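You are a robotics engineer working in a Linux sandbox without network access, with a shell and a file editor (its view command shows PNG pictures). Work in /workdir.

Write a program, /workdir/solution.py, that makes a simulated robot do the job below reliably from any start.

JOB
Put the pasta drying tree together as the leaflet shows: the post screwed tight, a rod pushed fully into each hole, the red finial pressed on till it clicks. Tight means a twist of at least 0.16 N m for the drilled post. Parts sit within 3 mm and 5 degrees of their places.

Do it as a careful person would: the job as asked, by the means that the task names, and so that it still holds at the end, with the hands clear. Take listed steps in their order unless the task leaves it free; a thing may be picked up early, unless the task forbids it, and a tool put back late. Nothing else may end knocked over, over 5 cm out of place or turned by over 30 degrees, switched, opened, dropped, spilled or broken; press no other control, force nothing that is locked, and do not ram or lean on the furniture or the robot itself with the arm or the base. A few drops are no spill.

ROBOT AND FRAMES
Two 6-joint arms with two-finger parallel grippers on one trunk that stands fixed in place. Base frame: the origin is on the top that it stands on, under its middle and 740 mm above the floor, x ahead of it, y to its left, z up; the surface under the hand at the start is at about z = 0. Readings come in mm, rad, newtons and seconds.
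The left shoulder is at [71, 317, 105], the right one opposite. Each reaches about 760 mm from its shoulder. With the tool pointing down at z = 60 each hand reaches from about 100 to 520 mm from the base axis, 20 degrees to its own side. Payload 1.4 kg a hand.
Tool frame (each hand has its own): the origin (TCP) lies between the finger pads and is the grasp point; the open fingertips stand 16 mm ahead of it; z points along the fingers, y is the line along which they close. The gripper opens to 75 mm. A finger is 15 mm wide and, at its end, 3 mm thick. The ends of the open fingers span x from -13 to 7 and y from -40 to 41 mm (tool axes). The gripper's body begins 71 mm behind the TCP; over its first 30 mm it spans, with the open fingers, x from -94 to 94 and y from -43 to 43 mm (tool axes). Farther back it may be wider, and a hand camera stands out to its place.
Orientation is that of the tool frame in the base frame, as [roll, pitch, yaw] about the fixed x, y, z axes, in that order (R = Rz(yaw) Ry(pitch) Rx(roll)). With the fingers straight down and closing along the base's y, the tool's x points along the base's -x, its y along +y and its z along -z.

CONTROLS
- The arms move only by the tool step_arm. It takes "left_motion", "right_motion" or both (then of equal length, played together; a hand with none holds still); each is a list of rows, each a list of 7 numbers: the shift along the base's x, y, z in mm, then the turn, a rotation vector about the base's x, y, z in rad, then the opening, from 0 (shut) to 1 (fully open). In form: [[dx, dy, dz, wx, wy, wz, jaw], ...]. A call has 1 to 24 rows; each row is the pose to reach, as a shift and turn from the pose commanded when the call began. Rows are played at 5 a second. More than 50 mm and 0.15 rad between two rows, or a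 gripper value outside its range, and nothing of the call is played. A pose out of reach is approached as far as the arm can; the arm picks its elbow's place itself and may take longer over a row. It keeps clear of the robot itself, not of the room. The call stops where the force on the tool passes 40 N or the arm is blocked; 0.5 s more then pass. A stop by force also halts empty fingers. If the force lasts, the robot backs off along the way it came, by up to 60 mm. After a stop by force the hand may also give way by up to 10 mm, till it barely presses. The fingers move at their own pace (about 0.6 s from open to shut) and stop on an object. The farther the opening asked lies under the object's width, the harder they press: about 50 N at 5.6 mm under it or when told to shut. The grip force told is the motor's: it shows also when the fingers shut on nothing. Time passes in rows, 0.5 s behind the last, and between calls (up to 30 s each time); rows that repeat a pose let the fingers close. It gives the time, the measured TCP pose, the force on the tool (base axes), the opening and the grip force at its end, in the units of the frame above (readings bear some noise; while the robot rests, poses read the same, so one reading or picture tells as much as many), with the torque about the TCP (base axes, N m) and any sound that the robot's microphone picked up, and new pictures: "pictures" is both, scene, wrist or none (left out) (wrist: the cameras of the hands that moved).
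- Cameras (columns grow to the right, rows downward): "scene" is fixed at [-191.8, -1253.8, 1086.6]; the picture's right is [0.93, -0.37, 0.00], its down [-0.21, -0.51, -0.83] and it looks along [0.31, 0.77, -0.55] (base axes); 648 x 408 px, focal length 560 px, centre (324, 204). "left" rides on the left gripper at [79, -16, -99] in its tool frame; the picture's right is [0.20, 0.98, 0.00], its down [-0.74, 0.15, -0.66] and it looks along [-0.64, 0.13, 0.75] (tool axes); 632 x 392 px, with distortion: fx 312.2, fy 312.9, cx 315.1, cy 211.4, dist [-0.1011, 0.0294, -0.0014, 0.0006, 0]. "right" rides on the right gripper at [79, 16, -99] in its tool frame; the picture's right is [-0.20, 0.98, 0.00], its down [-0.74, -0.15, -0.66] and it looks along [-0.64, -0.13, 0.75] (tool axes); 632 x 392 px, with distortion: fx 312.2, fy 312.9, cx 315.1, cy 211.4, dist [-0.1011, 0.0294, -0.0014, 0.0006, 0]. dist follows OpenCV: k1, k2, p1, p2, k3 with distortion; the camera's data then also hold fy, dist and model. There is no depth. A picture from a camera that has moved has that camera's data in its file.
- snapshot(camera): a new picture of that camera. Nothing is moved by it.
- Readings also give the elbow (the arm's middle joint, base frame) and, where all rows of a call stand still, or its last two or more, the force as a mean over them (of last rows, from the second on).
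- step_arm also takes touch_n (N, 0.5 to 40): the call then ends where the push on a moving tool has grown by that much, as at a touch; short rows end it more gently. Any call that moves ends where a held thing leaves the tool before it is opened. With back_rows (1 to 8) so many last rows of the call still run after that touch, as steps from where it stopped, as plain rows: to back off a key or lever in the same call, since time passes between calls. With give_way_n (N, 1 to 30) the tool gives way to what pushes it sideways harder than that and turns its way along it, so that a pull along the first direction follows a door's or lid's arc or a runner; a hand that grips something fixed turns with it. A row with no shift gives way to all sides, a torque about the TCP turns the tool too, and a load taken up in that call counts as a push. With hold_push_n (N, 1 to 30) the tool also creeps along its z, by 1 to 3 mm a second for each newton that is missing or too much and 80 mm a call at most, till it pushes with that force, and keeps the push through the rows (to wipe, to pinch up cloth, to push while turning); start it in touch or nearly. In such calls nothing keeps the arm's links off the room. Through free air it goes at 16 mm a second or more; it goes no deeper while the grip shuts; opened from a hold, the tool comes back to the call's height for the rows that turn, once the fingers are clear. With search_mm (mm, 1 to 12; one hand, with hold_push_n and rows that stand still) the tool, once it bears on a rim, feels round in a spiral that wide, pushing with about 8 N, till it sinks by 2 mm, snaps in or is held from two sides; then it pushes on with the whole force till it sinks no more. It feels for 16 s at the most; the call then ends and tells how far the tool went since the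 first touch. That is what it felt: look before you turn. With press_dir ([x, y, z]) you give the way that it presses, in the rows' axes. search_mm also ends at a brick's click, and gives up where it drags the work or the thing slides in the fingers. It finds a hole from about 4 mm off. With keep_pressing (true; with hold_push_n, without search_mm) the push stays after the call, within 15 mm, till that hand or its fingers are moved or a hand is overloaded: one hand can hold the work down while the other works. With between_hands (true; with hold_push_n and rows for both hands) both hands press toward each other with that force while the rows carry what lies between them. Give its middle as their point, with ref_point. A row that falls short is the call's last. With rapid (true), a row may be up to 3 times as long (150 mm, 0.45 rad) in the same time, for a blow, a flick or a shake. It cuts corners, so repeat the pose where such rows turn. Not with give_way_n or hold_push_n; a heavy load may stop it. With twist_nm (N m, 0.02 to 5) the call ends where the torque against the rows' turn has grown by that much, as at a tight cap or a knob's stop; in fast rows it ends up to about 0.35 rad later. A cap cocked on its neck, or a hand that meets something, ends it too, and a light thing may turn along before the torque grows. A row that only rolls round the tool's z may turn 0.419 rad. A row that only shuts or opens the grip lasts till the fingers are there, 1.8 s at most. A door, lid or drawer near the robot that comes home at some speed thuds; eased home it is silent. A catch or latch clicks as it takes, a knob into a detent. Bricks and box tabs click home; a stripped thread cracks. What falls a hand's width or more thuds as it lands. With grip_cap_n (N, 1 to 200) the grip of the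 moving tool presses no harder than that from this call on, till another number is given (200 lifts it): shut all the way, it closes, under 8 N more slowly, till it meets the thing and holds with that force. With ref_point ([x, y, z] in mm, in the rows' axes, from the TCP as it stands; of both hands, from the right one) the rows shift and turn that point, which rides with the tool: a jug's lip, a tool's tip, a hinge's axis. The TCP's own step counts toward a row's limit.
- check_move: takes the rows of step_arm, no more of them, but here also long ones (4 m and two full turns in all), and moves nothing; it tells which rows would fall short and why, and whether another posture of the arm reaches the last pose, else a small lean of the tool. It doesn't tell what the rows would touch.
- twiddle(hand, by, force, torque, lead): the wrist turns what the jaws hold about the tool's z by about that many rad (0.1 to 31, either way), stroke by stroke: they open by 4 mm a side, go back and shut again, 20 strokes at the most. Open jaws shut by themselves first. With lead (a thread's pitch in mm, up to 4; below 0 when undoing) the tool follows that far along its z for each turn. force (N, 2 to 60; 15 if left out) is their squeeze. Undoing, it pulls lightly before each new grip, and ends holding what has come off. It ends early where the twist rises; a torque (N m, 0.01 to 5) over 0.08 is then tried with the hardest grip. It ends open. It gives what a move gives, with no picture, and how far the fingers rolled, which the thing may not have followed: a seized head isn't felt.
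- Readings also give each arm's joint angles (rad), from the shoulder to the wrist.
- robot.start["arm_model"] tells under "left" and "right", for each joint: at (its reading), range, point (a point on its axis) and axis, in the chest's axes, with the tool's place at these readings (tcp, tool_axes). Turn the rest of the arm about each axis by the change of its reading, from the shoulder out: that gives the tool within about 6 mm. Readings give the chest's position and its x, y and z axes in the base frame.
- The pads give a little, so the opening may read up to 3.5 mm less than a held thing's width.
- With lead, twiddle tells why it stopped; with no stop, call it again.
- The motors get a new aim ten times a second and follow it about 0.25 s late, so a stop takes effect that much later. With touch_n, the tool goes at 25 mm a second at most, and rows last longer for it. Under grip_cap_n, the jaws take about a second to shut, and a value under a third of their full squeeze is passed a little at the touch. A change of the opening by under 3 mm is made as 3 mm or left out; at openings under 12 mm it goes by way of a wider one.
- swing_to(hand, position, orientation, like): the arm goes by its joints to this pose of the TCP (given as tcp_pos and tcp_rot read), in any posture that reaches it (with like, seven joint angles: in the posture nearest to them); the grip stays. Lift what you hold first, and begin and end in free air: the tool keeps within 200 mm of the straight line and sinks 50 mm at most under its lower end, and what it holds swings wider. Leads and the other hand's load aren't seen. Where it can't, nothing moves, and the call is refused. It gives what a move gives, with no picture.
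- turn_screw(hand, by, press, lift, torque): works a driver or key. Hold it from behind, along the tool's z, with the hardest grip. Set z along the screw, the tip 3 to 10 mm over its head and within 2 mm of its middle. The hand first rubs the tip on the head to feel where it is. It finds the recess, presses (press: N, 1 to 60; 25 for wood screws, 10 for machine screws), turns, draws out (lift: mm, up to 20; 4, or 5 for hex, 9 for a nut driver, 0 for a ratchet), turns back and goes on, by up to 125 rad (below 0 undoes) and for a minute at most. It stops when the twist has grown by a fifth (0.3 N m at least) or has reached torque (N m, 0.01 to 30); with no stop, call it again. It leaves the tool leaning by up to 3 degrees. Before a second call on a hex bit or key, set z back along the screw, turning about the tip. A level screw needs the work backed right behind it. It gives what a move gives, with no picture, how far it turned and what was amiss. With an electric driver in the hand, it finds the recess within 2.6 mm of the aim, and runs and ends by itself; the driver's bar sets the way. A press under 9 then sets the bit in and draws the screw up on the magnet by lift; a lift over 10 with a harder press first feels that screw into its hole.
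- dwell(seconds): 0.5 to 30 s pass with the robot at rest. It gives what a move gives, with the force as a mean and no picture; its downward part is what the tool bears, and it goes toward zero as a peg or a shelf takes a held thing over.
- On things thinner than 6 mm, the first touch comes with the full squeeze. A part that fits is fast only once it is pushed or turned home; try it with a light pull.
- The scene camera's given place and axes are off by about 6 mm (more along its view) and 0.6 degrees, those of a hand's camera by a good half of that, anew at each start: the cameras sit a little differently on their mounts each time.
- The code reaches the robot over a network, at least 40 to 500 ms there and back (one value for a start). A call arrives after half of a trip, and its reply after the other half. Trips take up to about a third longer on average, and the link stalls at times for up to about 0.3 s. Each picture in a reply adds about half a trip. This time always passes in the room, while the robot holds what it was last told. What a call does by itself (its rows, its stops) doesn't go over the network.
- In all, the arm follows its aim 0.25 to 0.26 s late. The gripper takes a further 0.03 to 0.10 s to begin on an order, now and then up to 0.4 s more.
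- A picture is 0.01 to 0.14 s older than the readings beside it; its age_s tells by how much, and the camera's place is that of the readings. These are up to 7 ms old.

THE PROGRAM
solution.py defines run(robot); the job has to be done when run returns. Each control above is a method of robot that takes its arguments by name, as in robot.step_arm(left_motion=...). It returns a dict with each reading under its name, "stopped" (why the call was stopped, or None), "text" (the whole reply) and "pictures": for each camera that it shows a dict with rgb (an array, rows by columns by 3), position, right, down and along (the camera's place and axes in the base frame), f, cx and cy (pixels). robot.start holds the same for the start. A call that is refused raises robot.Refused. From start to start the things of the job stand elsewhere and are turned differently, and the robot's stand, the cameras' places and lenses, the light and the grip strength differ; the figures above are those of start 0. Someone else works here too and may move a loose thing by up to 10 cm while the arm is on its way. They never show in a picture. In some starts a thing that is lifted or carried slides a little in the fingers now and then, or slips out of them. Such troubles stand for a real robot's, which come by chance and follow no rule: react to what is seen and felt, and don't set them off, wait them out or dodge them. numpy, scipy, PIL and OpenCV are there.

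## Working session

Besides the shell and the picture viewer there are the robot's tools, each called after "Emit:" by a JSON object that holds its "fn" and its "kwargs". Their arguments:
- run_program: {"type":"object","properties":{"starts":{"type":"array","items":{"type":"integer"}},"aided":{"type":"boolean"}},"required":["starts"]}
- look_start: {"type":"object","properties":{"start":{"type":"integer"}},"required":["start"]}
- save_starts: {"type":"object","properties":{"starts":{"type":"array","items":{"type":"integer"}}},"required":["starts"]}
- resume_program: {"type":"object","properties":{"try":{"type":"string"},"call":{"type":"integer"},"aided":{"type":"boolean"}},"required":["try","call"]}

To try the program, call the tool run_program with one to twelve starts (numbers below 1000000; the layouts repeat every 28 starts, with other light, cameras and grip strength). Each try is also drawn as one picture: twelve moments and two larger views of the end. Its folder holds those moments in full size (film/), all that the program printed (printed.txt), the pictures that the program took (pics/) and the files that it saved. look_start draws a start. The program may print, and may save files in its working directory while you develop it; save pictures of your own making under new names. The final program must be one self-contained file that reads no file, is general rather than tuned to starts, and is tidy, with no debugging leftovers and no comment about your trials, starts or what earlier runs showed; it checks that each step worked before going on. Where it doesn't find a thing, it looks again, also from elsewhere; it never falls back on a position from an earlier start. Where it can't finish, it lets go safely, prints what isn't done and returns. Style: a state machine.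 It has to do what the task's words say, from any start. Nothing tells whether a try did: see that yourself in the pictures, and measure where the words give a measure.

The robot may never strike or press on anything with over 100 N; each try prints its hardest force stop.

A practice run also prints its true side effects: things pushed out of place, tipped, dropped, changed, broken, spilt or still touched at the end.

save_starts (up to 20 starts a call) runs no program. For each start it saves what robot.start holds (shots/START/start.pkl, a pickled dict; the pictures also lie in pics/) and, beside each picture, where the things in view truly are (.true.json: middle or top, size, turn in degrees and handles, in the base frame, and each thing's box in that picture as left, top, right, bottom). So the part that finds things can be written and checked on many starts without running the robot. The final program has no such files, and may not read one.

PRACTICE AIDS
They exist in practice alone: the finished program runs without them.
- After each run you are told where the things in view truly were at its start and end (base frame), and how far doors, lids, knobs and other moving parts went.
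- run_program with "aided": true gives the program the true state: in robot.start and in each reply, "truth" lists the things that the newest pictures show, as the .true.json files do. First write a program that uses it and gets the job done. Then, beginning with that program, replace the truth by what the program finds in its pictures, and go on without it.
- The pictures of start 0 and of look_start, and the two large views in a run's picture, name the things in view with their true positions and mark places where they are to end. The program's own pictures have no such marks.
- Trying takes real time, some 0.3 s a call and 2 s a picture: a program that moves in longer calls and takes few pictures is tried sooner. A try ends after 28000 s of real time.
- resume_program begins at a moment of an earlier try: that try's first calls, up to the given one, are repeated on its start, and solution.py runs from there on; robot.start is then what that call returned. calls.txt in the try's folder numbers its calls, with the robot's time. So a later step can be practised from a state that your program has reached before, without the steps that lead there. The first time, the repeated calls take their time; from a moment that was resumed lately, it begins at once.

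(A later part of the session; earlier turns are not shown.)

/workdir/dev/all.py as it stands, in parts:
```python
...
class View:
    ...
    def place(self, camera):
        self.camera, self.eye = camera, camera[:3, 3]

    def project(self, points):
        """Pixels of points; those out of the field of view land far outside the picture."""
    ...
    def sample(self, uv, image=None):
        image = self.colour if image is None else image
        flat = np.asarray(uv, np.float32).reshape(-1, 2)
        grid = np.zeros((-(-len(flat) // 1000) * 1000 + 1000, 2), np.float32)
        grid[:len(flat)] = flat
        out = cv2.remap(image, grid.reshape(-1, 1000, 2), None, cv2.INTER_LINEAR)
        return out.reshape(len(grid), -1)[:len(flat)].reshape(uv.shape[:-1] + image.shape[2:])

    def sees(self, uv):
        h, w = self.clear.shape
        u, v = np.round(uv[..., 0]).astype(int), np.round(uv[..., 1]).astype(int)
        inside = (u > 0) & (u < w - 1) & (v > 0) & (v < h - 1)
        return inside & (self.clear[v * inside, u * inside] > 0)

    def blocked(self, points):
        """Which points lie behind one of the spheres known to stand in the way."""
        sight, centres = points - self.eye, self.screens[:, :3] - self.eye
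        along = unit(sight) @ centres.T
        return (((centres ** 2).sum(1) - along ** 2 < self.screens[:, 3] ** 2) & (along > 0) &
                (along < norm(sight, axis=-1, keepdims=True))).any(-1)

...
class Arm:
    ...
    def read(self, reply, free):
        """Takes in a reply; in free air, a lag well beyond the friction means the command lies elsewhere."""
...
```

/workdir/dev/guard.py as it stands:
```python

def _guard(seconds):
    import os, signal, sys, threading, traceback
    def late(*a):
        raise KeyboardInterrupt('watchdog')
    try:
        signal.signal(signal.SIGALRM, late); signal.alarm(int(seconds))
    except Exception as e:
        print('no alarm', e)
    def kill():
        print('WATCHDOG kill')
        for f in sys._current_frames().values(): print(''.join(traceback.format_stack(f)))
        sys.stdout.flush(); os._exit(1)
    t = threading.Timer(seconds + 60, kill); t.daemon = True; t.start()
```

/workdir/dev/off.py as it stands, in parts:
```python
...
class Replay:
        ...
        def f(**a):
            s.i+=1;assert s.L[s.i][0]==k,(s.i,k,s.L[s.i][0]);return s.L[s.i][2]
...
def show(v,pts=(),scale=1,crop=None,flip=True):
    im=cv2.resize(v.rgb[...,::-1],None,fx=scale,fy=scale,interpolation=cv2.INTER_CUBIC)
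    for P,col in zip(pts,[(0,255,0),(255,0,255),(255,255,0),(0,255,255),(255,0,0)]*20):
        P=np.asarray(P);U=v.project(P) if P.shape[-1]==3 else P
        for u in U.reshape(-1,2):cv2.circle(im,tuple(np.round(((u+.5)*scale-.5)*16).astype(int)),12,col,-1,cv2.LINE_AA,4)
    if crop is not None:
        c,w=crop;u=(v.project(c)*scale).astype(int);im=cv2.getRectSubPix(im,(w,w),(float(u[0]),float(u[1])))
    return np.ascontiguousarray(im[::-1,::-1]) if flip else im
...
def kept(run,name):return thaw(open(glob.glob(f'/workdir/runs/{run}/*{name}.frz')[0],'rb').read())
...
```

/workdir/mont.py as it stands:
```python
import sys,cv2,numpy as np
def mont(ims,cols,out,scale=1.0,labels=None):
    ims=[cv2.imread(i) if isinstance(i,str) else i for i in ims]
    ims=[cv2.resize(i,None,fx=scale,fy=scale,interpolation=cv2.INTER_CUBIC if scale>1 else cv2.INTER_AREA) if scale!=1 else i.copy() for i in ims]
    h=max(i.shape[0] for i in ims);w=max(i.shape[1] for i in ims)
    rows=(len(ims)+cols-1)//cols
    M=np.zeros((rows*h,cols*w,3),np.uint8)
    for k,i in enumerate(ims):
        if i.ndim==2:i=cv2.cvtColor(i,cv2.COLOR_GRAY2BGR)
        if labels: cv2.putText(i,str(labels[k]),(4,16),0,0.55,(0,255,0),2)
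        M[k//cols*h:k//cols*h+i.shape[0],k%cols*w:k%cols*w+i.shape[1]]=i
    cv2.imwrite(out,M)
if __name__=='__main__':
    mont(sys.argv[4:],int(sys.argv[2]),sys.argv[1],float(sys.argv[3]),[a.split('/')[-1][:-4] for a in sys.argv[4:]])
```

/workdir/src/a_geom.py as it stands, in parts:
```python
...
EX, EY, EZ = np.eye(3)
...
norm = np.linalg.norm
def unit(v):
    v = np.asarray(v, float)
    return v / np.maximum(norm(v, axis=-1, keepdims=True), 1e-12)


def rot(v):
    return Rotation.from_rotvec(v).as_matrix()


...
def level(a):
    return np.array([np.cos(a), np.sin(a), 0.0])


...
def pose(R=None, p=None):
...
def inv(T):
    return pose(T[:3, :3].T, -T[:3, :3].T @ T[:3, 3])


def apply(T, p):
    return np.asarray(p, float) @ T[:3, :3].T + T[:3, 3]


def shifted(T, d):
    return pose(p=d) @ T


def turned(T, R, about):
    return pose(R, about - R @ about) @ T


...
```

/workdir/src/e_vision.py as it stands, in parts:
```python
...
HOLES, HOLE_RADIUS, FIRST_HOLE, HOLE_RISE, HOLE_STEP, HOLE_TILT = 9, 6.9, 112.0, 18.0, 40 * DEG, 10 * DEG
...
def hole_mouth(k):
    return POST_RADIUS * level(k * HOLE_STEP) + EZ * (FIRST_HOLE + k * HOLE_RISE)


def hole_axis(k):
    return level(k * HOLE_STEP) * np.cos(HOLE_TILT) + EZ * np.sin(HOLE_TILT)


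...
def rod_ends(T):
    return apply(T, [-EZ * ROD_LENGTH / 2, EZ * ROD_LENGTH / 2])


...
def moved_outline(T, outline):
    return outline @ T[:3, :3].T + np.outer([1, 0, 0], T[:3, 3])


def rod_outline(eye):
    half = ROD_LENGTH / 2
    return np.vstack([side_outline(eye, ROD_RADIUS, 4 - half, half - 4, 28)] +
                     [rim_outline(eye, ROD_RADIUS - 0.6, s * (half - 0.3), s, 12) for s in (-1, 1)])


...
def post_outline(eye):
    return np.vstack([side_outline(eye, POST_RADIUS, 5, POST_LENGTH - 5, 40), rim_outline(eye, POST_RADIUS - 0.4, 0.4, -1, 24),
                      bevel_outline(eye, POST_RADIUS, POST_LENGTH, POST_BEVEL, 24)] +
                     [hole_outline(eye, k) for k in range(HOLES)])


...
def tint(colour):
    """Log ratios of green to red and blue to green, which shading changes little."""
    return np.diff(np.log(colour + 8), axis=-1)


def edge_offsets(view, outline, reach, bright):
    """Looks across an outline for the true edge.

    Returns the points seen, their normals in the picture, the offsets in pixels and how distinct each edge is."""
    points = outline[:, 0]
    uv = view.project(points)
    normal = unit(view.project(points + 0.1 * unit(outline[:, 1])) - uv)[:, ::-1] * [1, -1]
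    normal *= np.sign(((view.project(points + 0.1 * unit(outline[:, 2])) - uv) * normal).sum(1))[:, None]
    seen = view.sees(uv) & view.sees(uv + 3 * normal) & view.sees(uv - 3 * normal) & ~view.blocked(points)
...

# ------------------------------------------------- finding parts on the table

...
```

View /workdir/v/a.png

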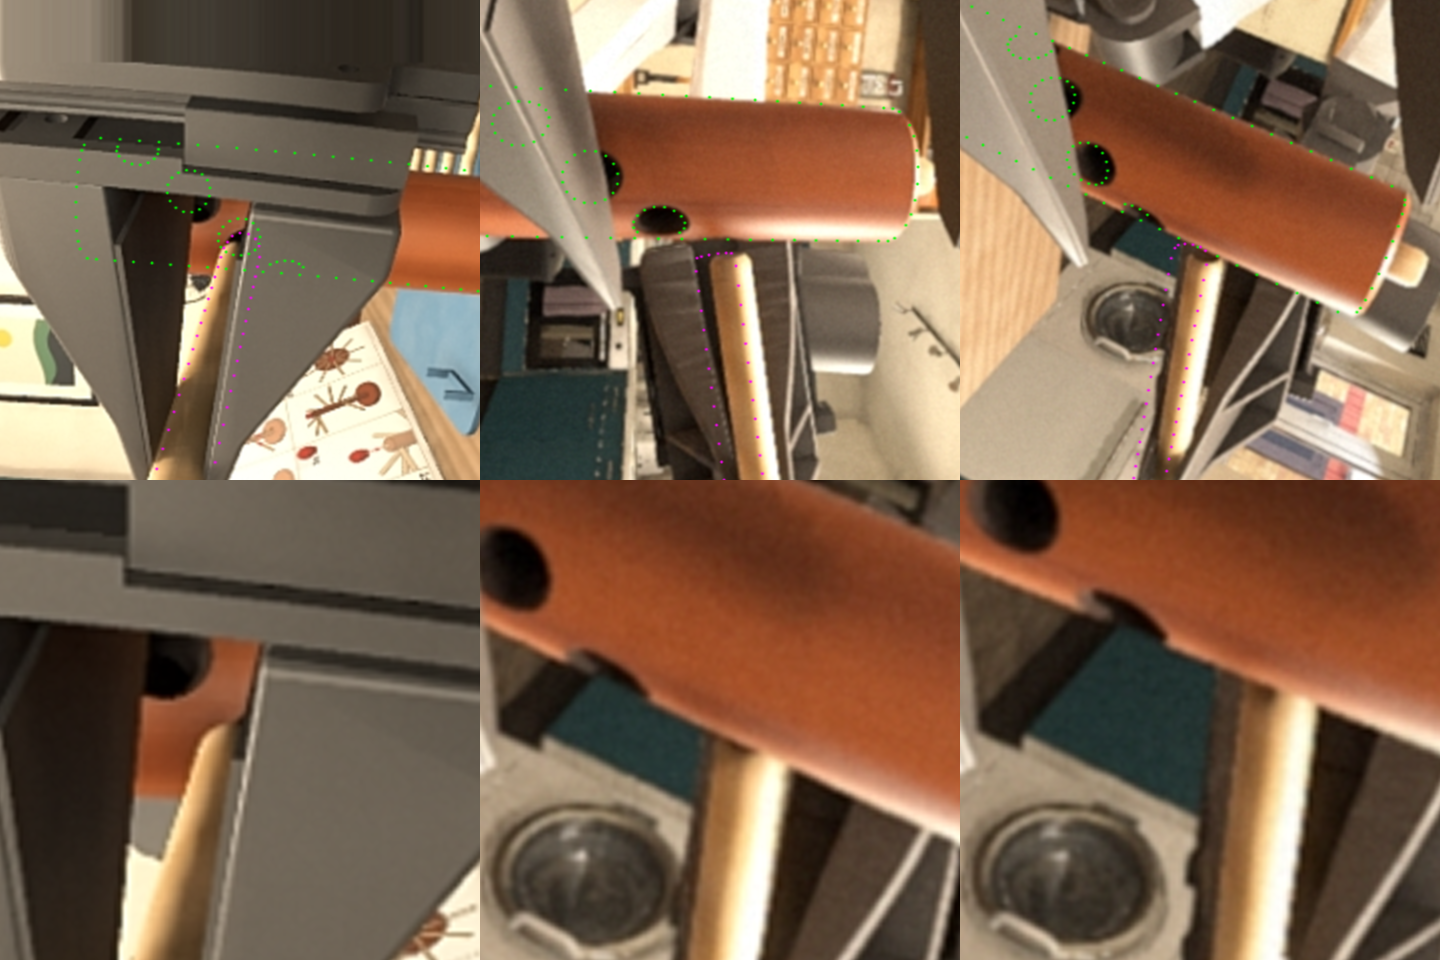

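```bash
cd /workdir
python3 - <<'EOF'
s=open('/workdir/src/e_vision.py').read()
a=s.index('def edge_offsets(');b=s.index('# ------------------------------------------------- finding parts on the table')
s=s[:a]+'''def common_shift(score, steps, normal, span):
    """The offsets that one shift of the whole outline gives, where the most edges lie under it."""
    wide = ndimage.uniform_filter1d(ndimage.maximum_filter1d(np.minimum(score, 0.3), 3 + 2 * int(span / 8), 1), 3, 1)
    axis = np.arange(-np.floor(span), span + 0.01)
    shifts = np.stack(np.meshgrid(axis, axis), -1).reshape(-1, 2)
    shifts = shifts[norm(shifts, axis=1) <= span]
    offsets = shifts @ normal.T
    index = np.clip(np.round(2 * (offsets - steps[0])).astype(int), 0, len(steps) - 1)
    total = wide[np.arange(len(normal)), index].sum(1) * (1 - 0.15 * (shifts ** 2).sum(1) / span ** 2)
    return offsets[total.argmax()]


def edge_offsets(view, outline, reach, bright):
    """Looks across an outline for the true edge.

    Returns the points seen, their normals in the picture, the offsets in pixels and how distinct each edge is."""
    points = outline[:, 0]
    uv = view.project(points)
    normal = unit(view.project(points + 0.1 * unit(outline[:, 1])) - uv)[:, ::-1] * [1, -1]
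    normal *= np.sign(((view.project(points + 0.1 * unit(outline[:, 2])) - uv) * normal).sum(1))[:, None]
    seen = view.sees(uv) & view.sees(uv + 3 * normal) & view.sees(uv - 3 * normal) & ~view.blocked(points)
    points, uv, normal = points[seen], uv[seen], normal[seen]
    if len(points) < 6:
        return points[:0], normal[:0], np.zeros(0), np.zeros(0)
    scale = view.f[0] / np.maximum((points - view.eye) @ view.camera[:3, 2], 30)
    span = np.clip(reach * scale, 1.5, 36)[:, None]
    steps = np.arange(-np.ceil(span.max()) - 3, np.ceil(span.max()) + 3.1, 0.5)
    line = uv[:, None] + steps[:, None] * normal[:, None]
    profile = sum(view.sample(line + s * (normal[:, None, ::-1] * [1, -1])) for s in (-1, 0, 1)) / 3
    inside = np.median(tint(view.sample(uv - normal * np.maximum(2.5, 4 * scale)[:, None])), 0)
    alike = np.exp(-((tint(profile) - inside) ** 2).sum(-1) / (2 * (0.1 + 0.2 * abs(inside[0])) ** 2))
    light = np.log(profile[..., :2].sum(-1) + 30)
    inner, outer = slice(0, -10), slice(10, None)
    jump = norm(profile[:, 3:-7] - profile[:, 7:-3], axis=-1) / np.sqrt(profile.mean((1, 2))[:, None] + 20) / 10
    fitting = 0.1 + 0.1 * alike[:, inner] + np.maximum(alike[:, inner] - alike[:, outer], 0)
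    fitting += bright * np.clip(light[:, inner] - light[:, outer], 0, 0.5) * (0.5 + 0.5 * alike[:, inner])
    steps, row = steps[5:-5], np.arange(len(points))
    sharp = np.maximum(jump - 0.7 * ndimage.median_filter(jump, (1, 21), mode="nearest"), 0) if len(steps) > 21 else jump
    score = np.sqrt(sharp) * fitting * view.sees(line[:, outer]) * view.sees(line[:, inner])
    centre = 0.0
    if np.median(span) > 5:
        centre, span = common_shift(score, steps, normal, np.median(span))[:, None], 1.5 + span / 4
    score = score * np.exp(-0.5 * ((steps - centre) / span) ** 2) * (abs(steps - centre) <= span)
    best = score.argmax(1)
    distinct = np.clip(score[row, best] / 0.15, 0, 1)
    near = np.clip(best[:, None] + np.arange(-2, 3), 1, len(steps) - 2)
    best = near[row, jump[row[:, None], near].argmax(1)]
    a, b, c = (jump[row, best + i] for i in (-1, 0, 1))
    return points, normal, steps[best] + 0.5 * np.clip((c - a) / np.maximum(2 * (2 * b - a - c), 1e-6), -1, 1), distinct


class Body:
    """Something whose pose is to be fitted: a part with an outline, or a hand with views.

    spread is how far off T may be, or how far it may have slipped on its carrier: shifts and turns about
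    a point, in its own axes. After the fit, share and count tell how many of its edge points agree."""

    def __init__(self, T, spread, outline=None, about=(0, 0, 0), bright=0.0, views=(), carrier=None):
        self.T, self.spread, self.about = T, np.asarray(spread, float), np.asarray(about, float)
        self.outline, self.bright, self.views = outline, bright, [copy.copy(view) for view in views]
        self.moved_by = [self] + (carrier.moved_by if carrier else [])
        self.share, self.count, self.cov = 0.0, 0, None

    def motion(self, points):
        """How points that ride on it move with each of its six freedoms: an array (n, 6, 3)."""
        axes = np.broadcast_to(self.T[:3, :3].T, (len(points), 3, 3))
        return np.concatenate([axes, np.cross(axes, (points - apply(self.T, self.about))[:, None])], 1)


def relative_motion(bodies, part, base, points):
    return np.concatenate([((b in part.moved_by) - (b in base.moved_by)) * b.motion(points) for b in bodies], 1)


def fit_together(bodies, reaches):
    """Moves the bodies until their outlines lie on the edges in the views; returns the covariance."""
    prior = np.diag(np.concatenate([b.spread for b in bodies]) ** -2)
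    x, H = np.zeros(len(prior)), prior
    for reach in reaches:
        found = []
        for (i, part), base in itertools.product(enumerate(bodies), bodies):
            for view in base.views if part.outline else ():
                outline = moved_outline(part.T, part.outline(apply(inv(part.T), view.eye)))
                points, normal, offset, distinct = edge_offsets(view, outline, reach, part.bright)
                slope = ((view.project(points[:, None] + 0.05 * np.eye(3)) - view.project(points)[:, None]) *
                         normal[:, None]).sum(-1) / 0.05
                rows = np.einsum("nij,nj->ni", relative_motion(bodies, part, base, points), slope)
                scale = norm(slope, axis=1)
                found.append(np.c_[offset, distinct, scale, np.hypot(0.6, view.doubt * scale), np.full(len(rows), i), rows])
        if not sum(map(len, found)):
            break
        found = np.vstack(found)
        (offset, weight, scale, noise, owner), J = found[:, :5].T, found[:, 5:]
        dx = np.zeros(len(x))
        for wide in (reach, reach / 2, reach / 4, reach / 8, 0, 0):
            miss = (offset - J @ dx) / np.hypot(noise, wide * scale)
            w = weight / noise ** 2 / (1 + (miss / 1.5) ** 2) ** 2 / 4
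            H = J.T @ (w[:, None] * J) + prior
            dx = np.linalg.solve(H, J.T @ (w * offset) - prior @ x)
        x += dx
        moves = {b: b.T @ shifted(turned(np.eye(4), rot(d[3:]), b.about), d[:3]) @ inv(b.T)
                 for b, d in zip(bodies, dx.reshape(-1, 6))}
        for i, body in enumerate(bodies):
            agree = ((abs(miss) < 2) & (weight > 0.3))[owner == i]
            body.count, body.share = int(agree.sum()), agree.sum() / max(len(agree), 1)
            for mover in body.moved_by:
                body.T = moves[mover] @ body.T
                for view in body.views:
                    view.place(moves[mover] @ view.camera)
    cov = np.linalg.inv(H)
    for i, body in enumerate(bodies):
        body.cov = cov[6 * i:6 * i + 6, 6 * i:6 * i + 6]
    return cov


def fit(views, outline, T, spread, reaches=(6, 4, 2, 1.5), bright=0.0, about=(0, 0, 0)):
    """Fits one part to views whose places are trusted."""
    part = Body(T, spread, outline, about, bright)
    fit_together([part, Body(np.eye(4), np.full(6, 1e-6), views=views)], reaches)
    return part


def loose(view):
    """A view as a body, free to move as far as an arm's pose can be wrong."""
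    body = Body(view.camera, [2, 2, 2, 0.008, 0.008, 0.008], views=[view])
    body.views[0].doubt = 0.15
    return body


'''+s[b:]
open('/workdir/src/e_vision.py','w').write(s)
s=open('/workdir/src/a_geom.py').read()
open('/workdir/src/a_geom.py','w').write('import copy\nimport itertools\n\n'+s)
EOF
cat > dev/t9.py <<'EOF'
exec(open('dev/off.py').read())
V,P,R=kept('014_start3','views');m=apply(P,hole_mouth(6));k=6
F=pose(np.column_stack([np.cross(EZ,level(k*HOLE_STEP)),np.cross(hole_axis(k),np.cross(EZ,level(k*HOLE_STEP))),hole_axis(k)]),hole_mouth(k))
for use in ([0],[0,1],[0,2],[0,1,2]):
    C=[loose(V[i]) for i in use];post=Body(P,[3,3,2,.008,.008,.04],post_outline,EZ*200);rod=Body(R,[2,2,3,.03,.03,1e-4],rod_outline,bright=1.,carrier=C[0]);B=[post,rod]+C
    t=time.time();cov=fit_together(B,(9,4,2,1.5));X=inv(post.T@F)@rod.T;M=relative_motion(B,rod,post,rod_ends(rod.T)[:1])[0]@(post.T@F)[:3,:3]
    print(use,apply(X,-EZ*85),np.sqrt(np.diag(M.T@cov@M)),X[:2,2]*1000,post.share,rod.share,rod.count,time.time()-t,[c.T[:3,3]-V[i].eye for c,i in zip(C,use)])
P,R=post.T,rod.T
mont([show(v,[moved_outline(P,post_outline(apply(inv(P),v.eye)))[:,0],moved_outline(R,rod_outline(apply(inv(R),v.eye)))[:,0]],2,(m,400)) for v in [c.views[0] for c in C]],3,'v/a.png')
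EOF
python3 dev/t9.py
```

```text
[0] [ 1.9 -0.2  3.6] [3.5 2.7 2.2] [  6.7 -13.4] 1.0 0.9565217391304348 22 0.03628897666931152 [array([-0.6,  0.1,  0.4])]
[0, 1] [0.4 2.6 5.8] [2.6 0.5 0.6] [ 18.1 -11. ] 0.8738738738738738 0.9516129032258065 59 0.07139110565185547 [array([-1. ,  0. ,  2.2]), array([ 1.1, -0.1, -1.1])]
[0, 2] [ 1.1 -3.   3.3] [2.7 0.8 1.2] [  5.  -18.1] 0.8467741935483871 0.726027397260274 53 0.06671929359436035 [array([-0.7,  0.1, -1. ]), array([0.5, 0.1, 0.5])]
[0, 1, 2] [-0.8  2.4  5.6] [1.4 0.4 0.5] [26.2 -9.2] 0.8497409326424871 0.9122807017543859 104 0.09669733047485352 [array([-0.9, -0.5,  2.8]), array([ 1.1, -0.2, -0.7]), array([-0.2,  0.6, -1.3])]
```

View /workdir/v/a.png

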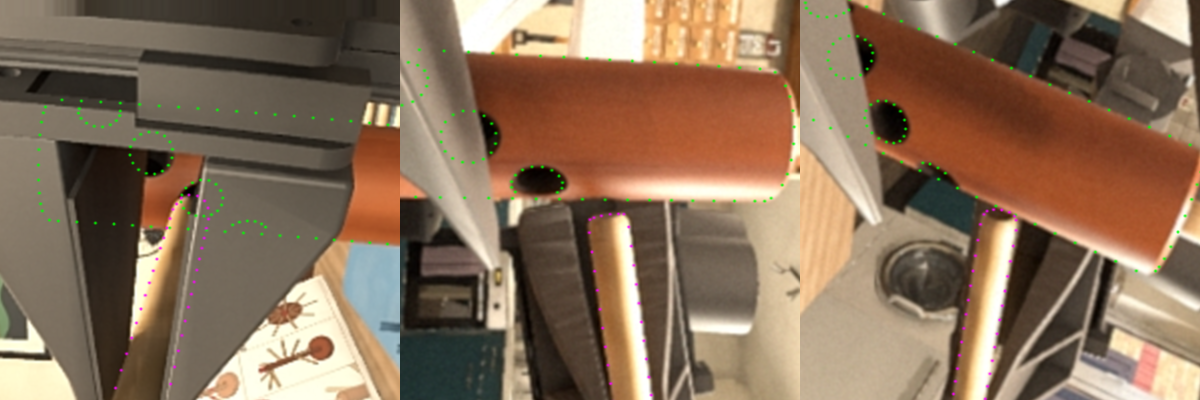

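```bash
cd /workdir && ls && ls src dev runs && wc -l src/*.py dev/*.py && cat build.py
```

```text
build.py
dev
lay.py
mont.py
o
pics
runs
shots
solution.py
src
start0
v
dev:
all.py
an1.py
an2.py
an3.py
an4.py
an5.py
an6.py
an7.py
cache_007_start17.pkl
cache_007_start3.pkl
cache_007_start8.pkl
cp_351_a.frz
e1.py
e2.py
e3.py
e4.py
e5.py
e6.py
found_007_start17.pkl
found_007_start3.pkl
found_007_start8.pkl
guard.py
kin0.py
mock.py
mock0.py
off.py
poses.py
poses_left.pkl
poses_right.pkl
post13.pkl
rec.py
sfm.py
sfm1.pkl
sfm25.pkl
sfm3.pkl
sfm9.pkl
t1.py
t2.py
t3.py
t4.py
t5.py
t6.py
t7.py
t8.py
t9.py
x0.py
x1.py

runs:
003_start1
004_start1
005_start1
005_start3
005_start9
006_start1
006_start25
006_start3
006_start9
007_start17
007_start3
007_start8
008_start3
008_start8
009_start3
010_start3
011_start3
012_start3
013_start3
014_start3

src:
a_geom.py
b_model.py
c_motion.py
d_survey.py
e_vision.py
f_world.py
g_hands.py
   166 src/a_geom.py
   288 src/b_model.py
   189 src/c_motion.py
    35 src/d_survey.py
   466 src/e_vision.py
   162 src/f_world.py
    54 src/g_hands.py
  1360 dev/all.py
    12 dev/an1.py
    48 dev/an2.py
    38 dev/an3.py
    23 dev/an4.py
    33 dev/an5.py
    49 dev/an6.py
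    15 dev/an7.py
    25 dev/e1.py
    22 dev/e2.py
    11 dev/e3.py
    53 dev/e4.py
    23 dev/e5.py
    35 dev/e6.py
    14 dev/guard.py
    15 dev/kin0.py
    27 dev/mock.py
    12 dev/mock0.py
    70 dev/off.py
    44 dev/poses.py
    52 dev/rec.py
    88 dev/sfm.py
    13 dev/t1.py
    11 dev/t2.py
    15 dev/t3.py
     8 dev/t4.py
    10 dev/t5.py
    19 dev/t6.py
     6 dev/t7.py
     8 dev/t8.py
     9 dev/t9.py
    20 dev/x0.py
    26 dev/x1.py
  3574 total
"""build.py experiment.py [checkpoint.frz] [guard seconds]: dev build of solution.py"""
import sys,glob,base64,os
parts=''.join(open(f).read() for f in sorted(glob.glob('src/[a-z]_*.py')))
if sys.argv[1]=='final':
    open('solution.py','w').write(parts);sys.exit()
cp=next((a for a in sys.argv[2:] if a.endswith('.frz')),None);sec=next((int(a) for a in sys.argv[2:] if a.isdigit()),900)
s=parts+open('dev/guard.py').read()+open('dev/rec.py').read()+open(sys.argv[1]).read()
s+=f'''
STATE={base64.b64encode(open(cp,'rb').read()) if cp else None!r}
def run(robot):
    _guard({sec});robot=Rec(robot);robot.first={int(os.path.basename(cp).split('_')[1]) if cp else 0}
    try: experiment(robot, thaw(base64.b64decode(STATE),robot) if STATE else None)
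    except BaseException as e: say('EXC',repr(e),[(f.name,f.lineno) for f in traceback.extract_tb(e.__traceback__)][1:])
    finally: robot.save()
'''
compile(s,'solution.py','exec');open('solution.py','w').write(s)
```

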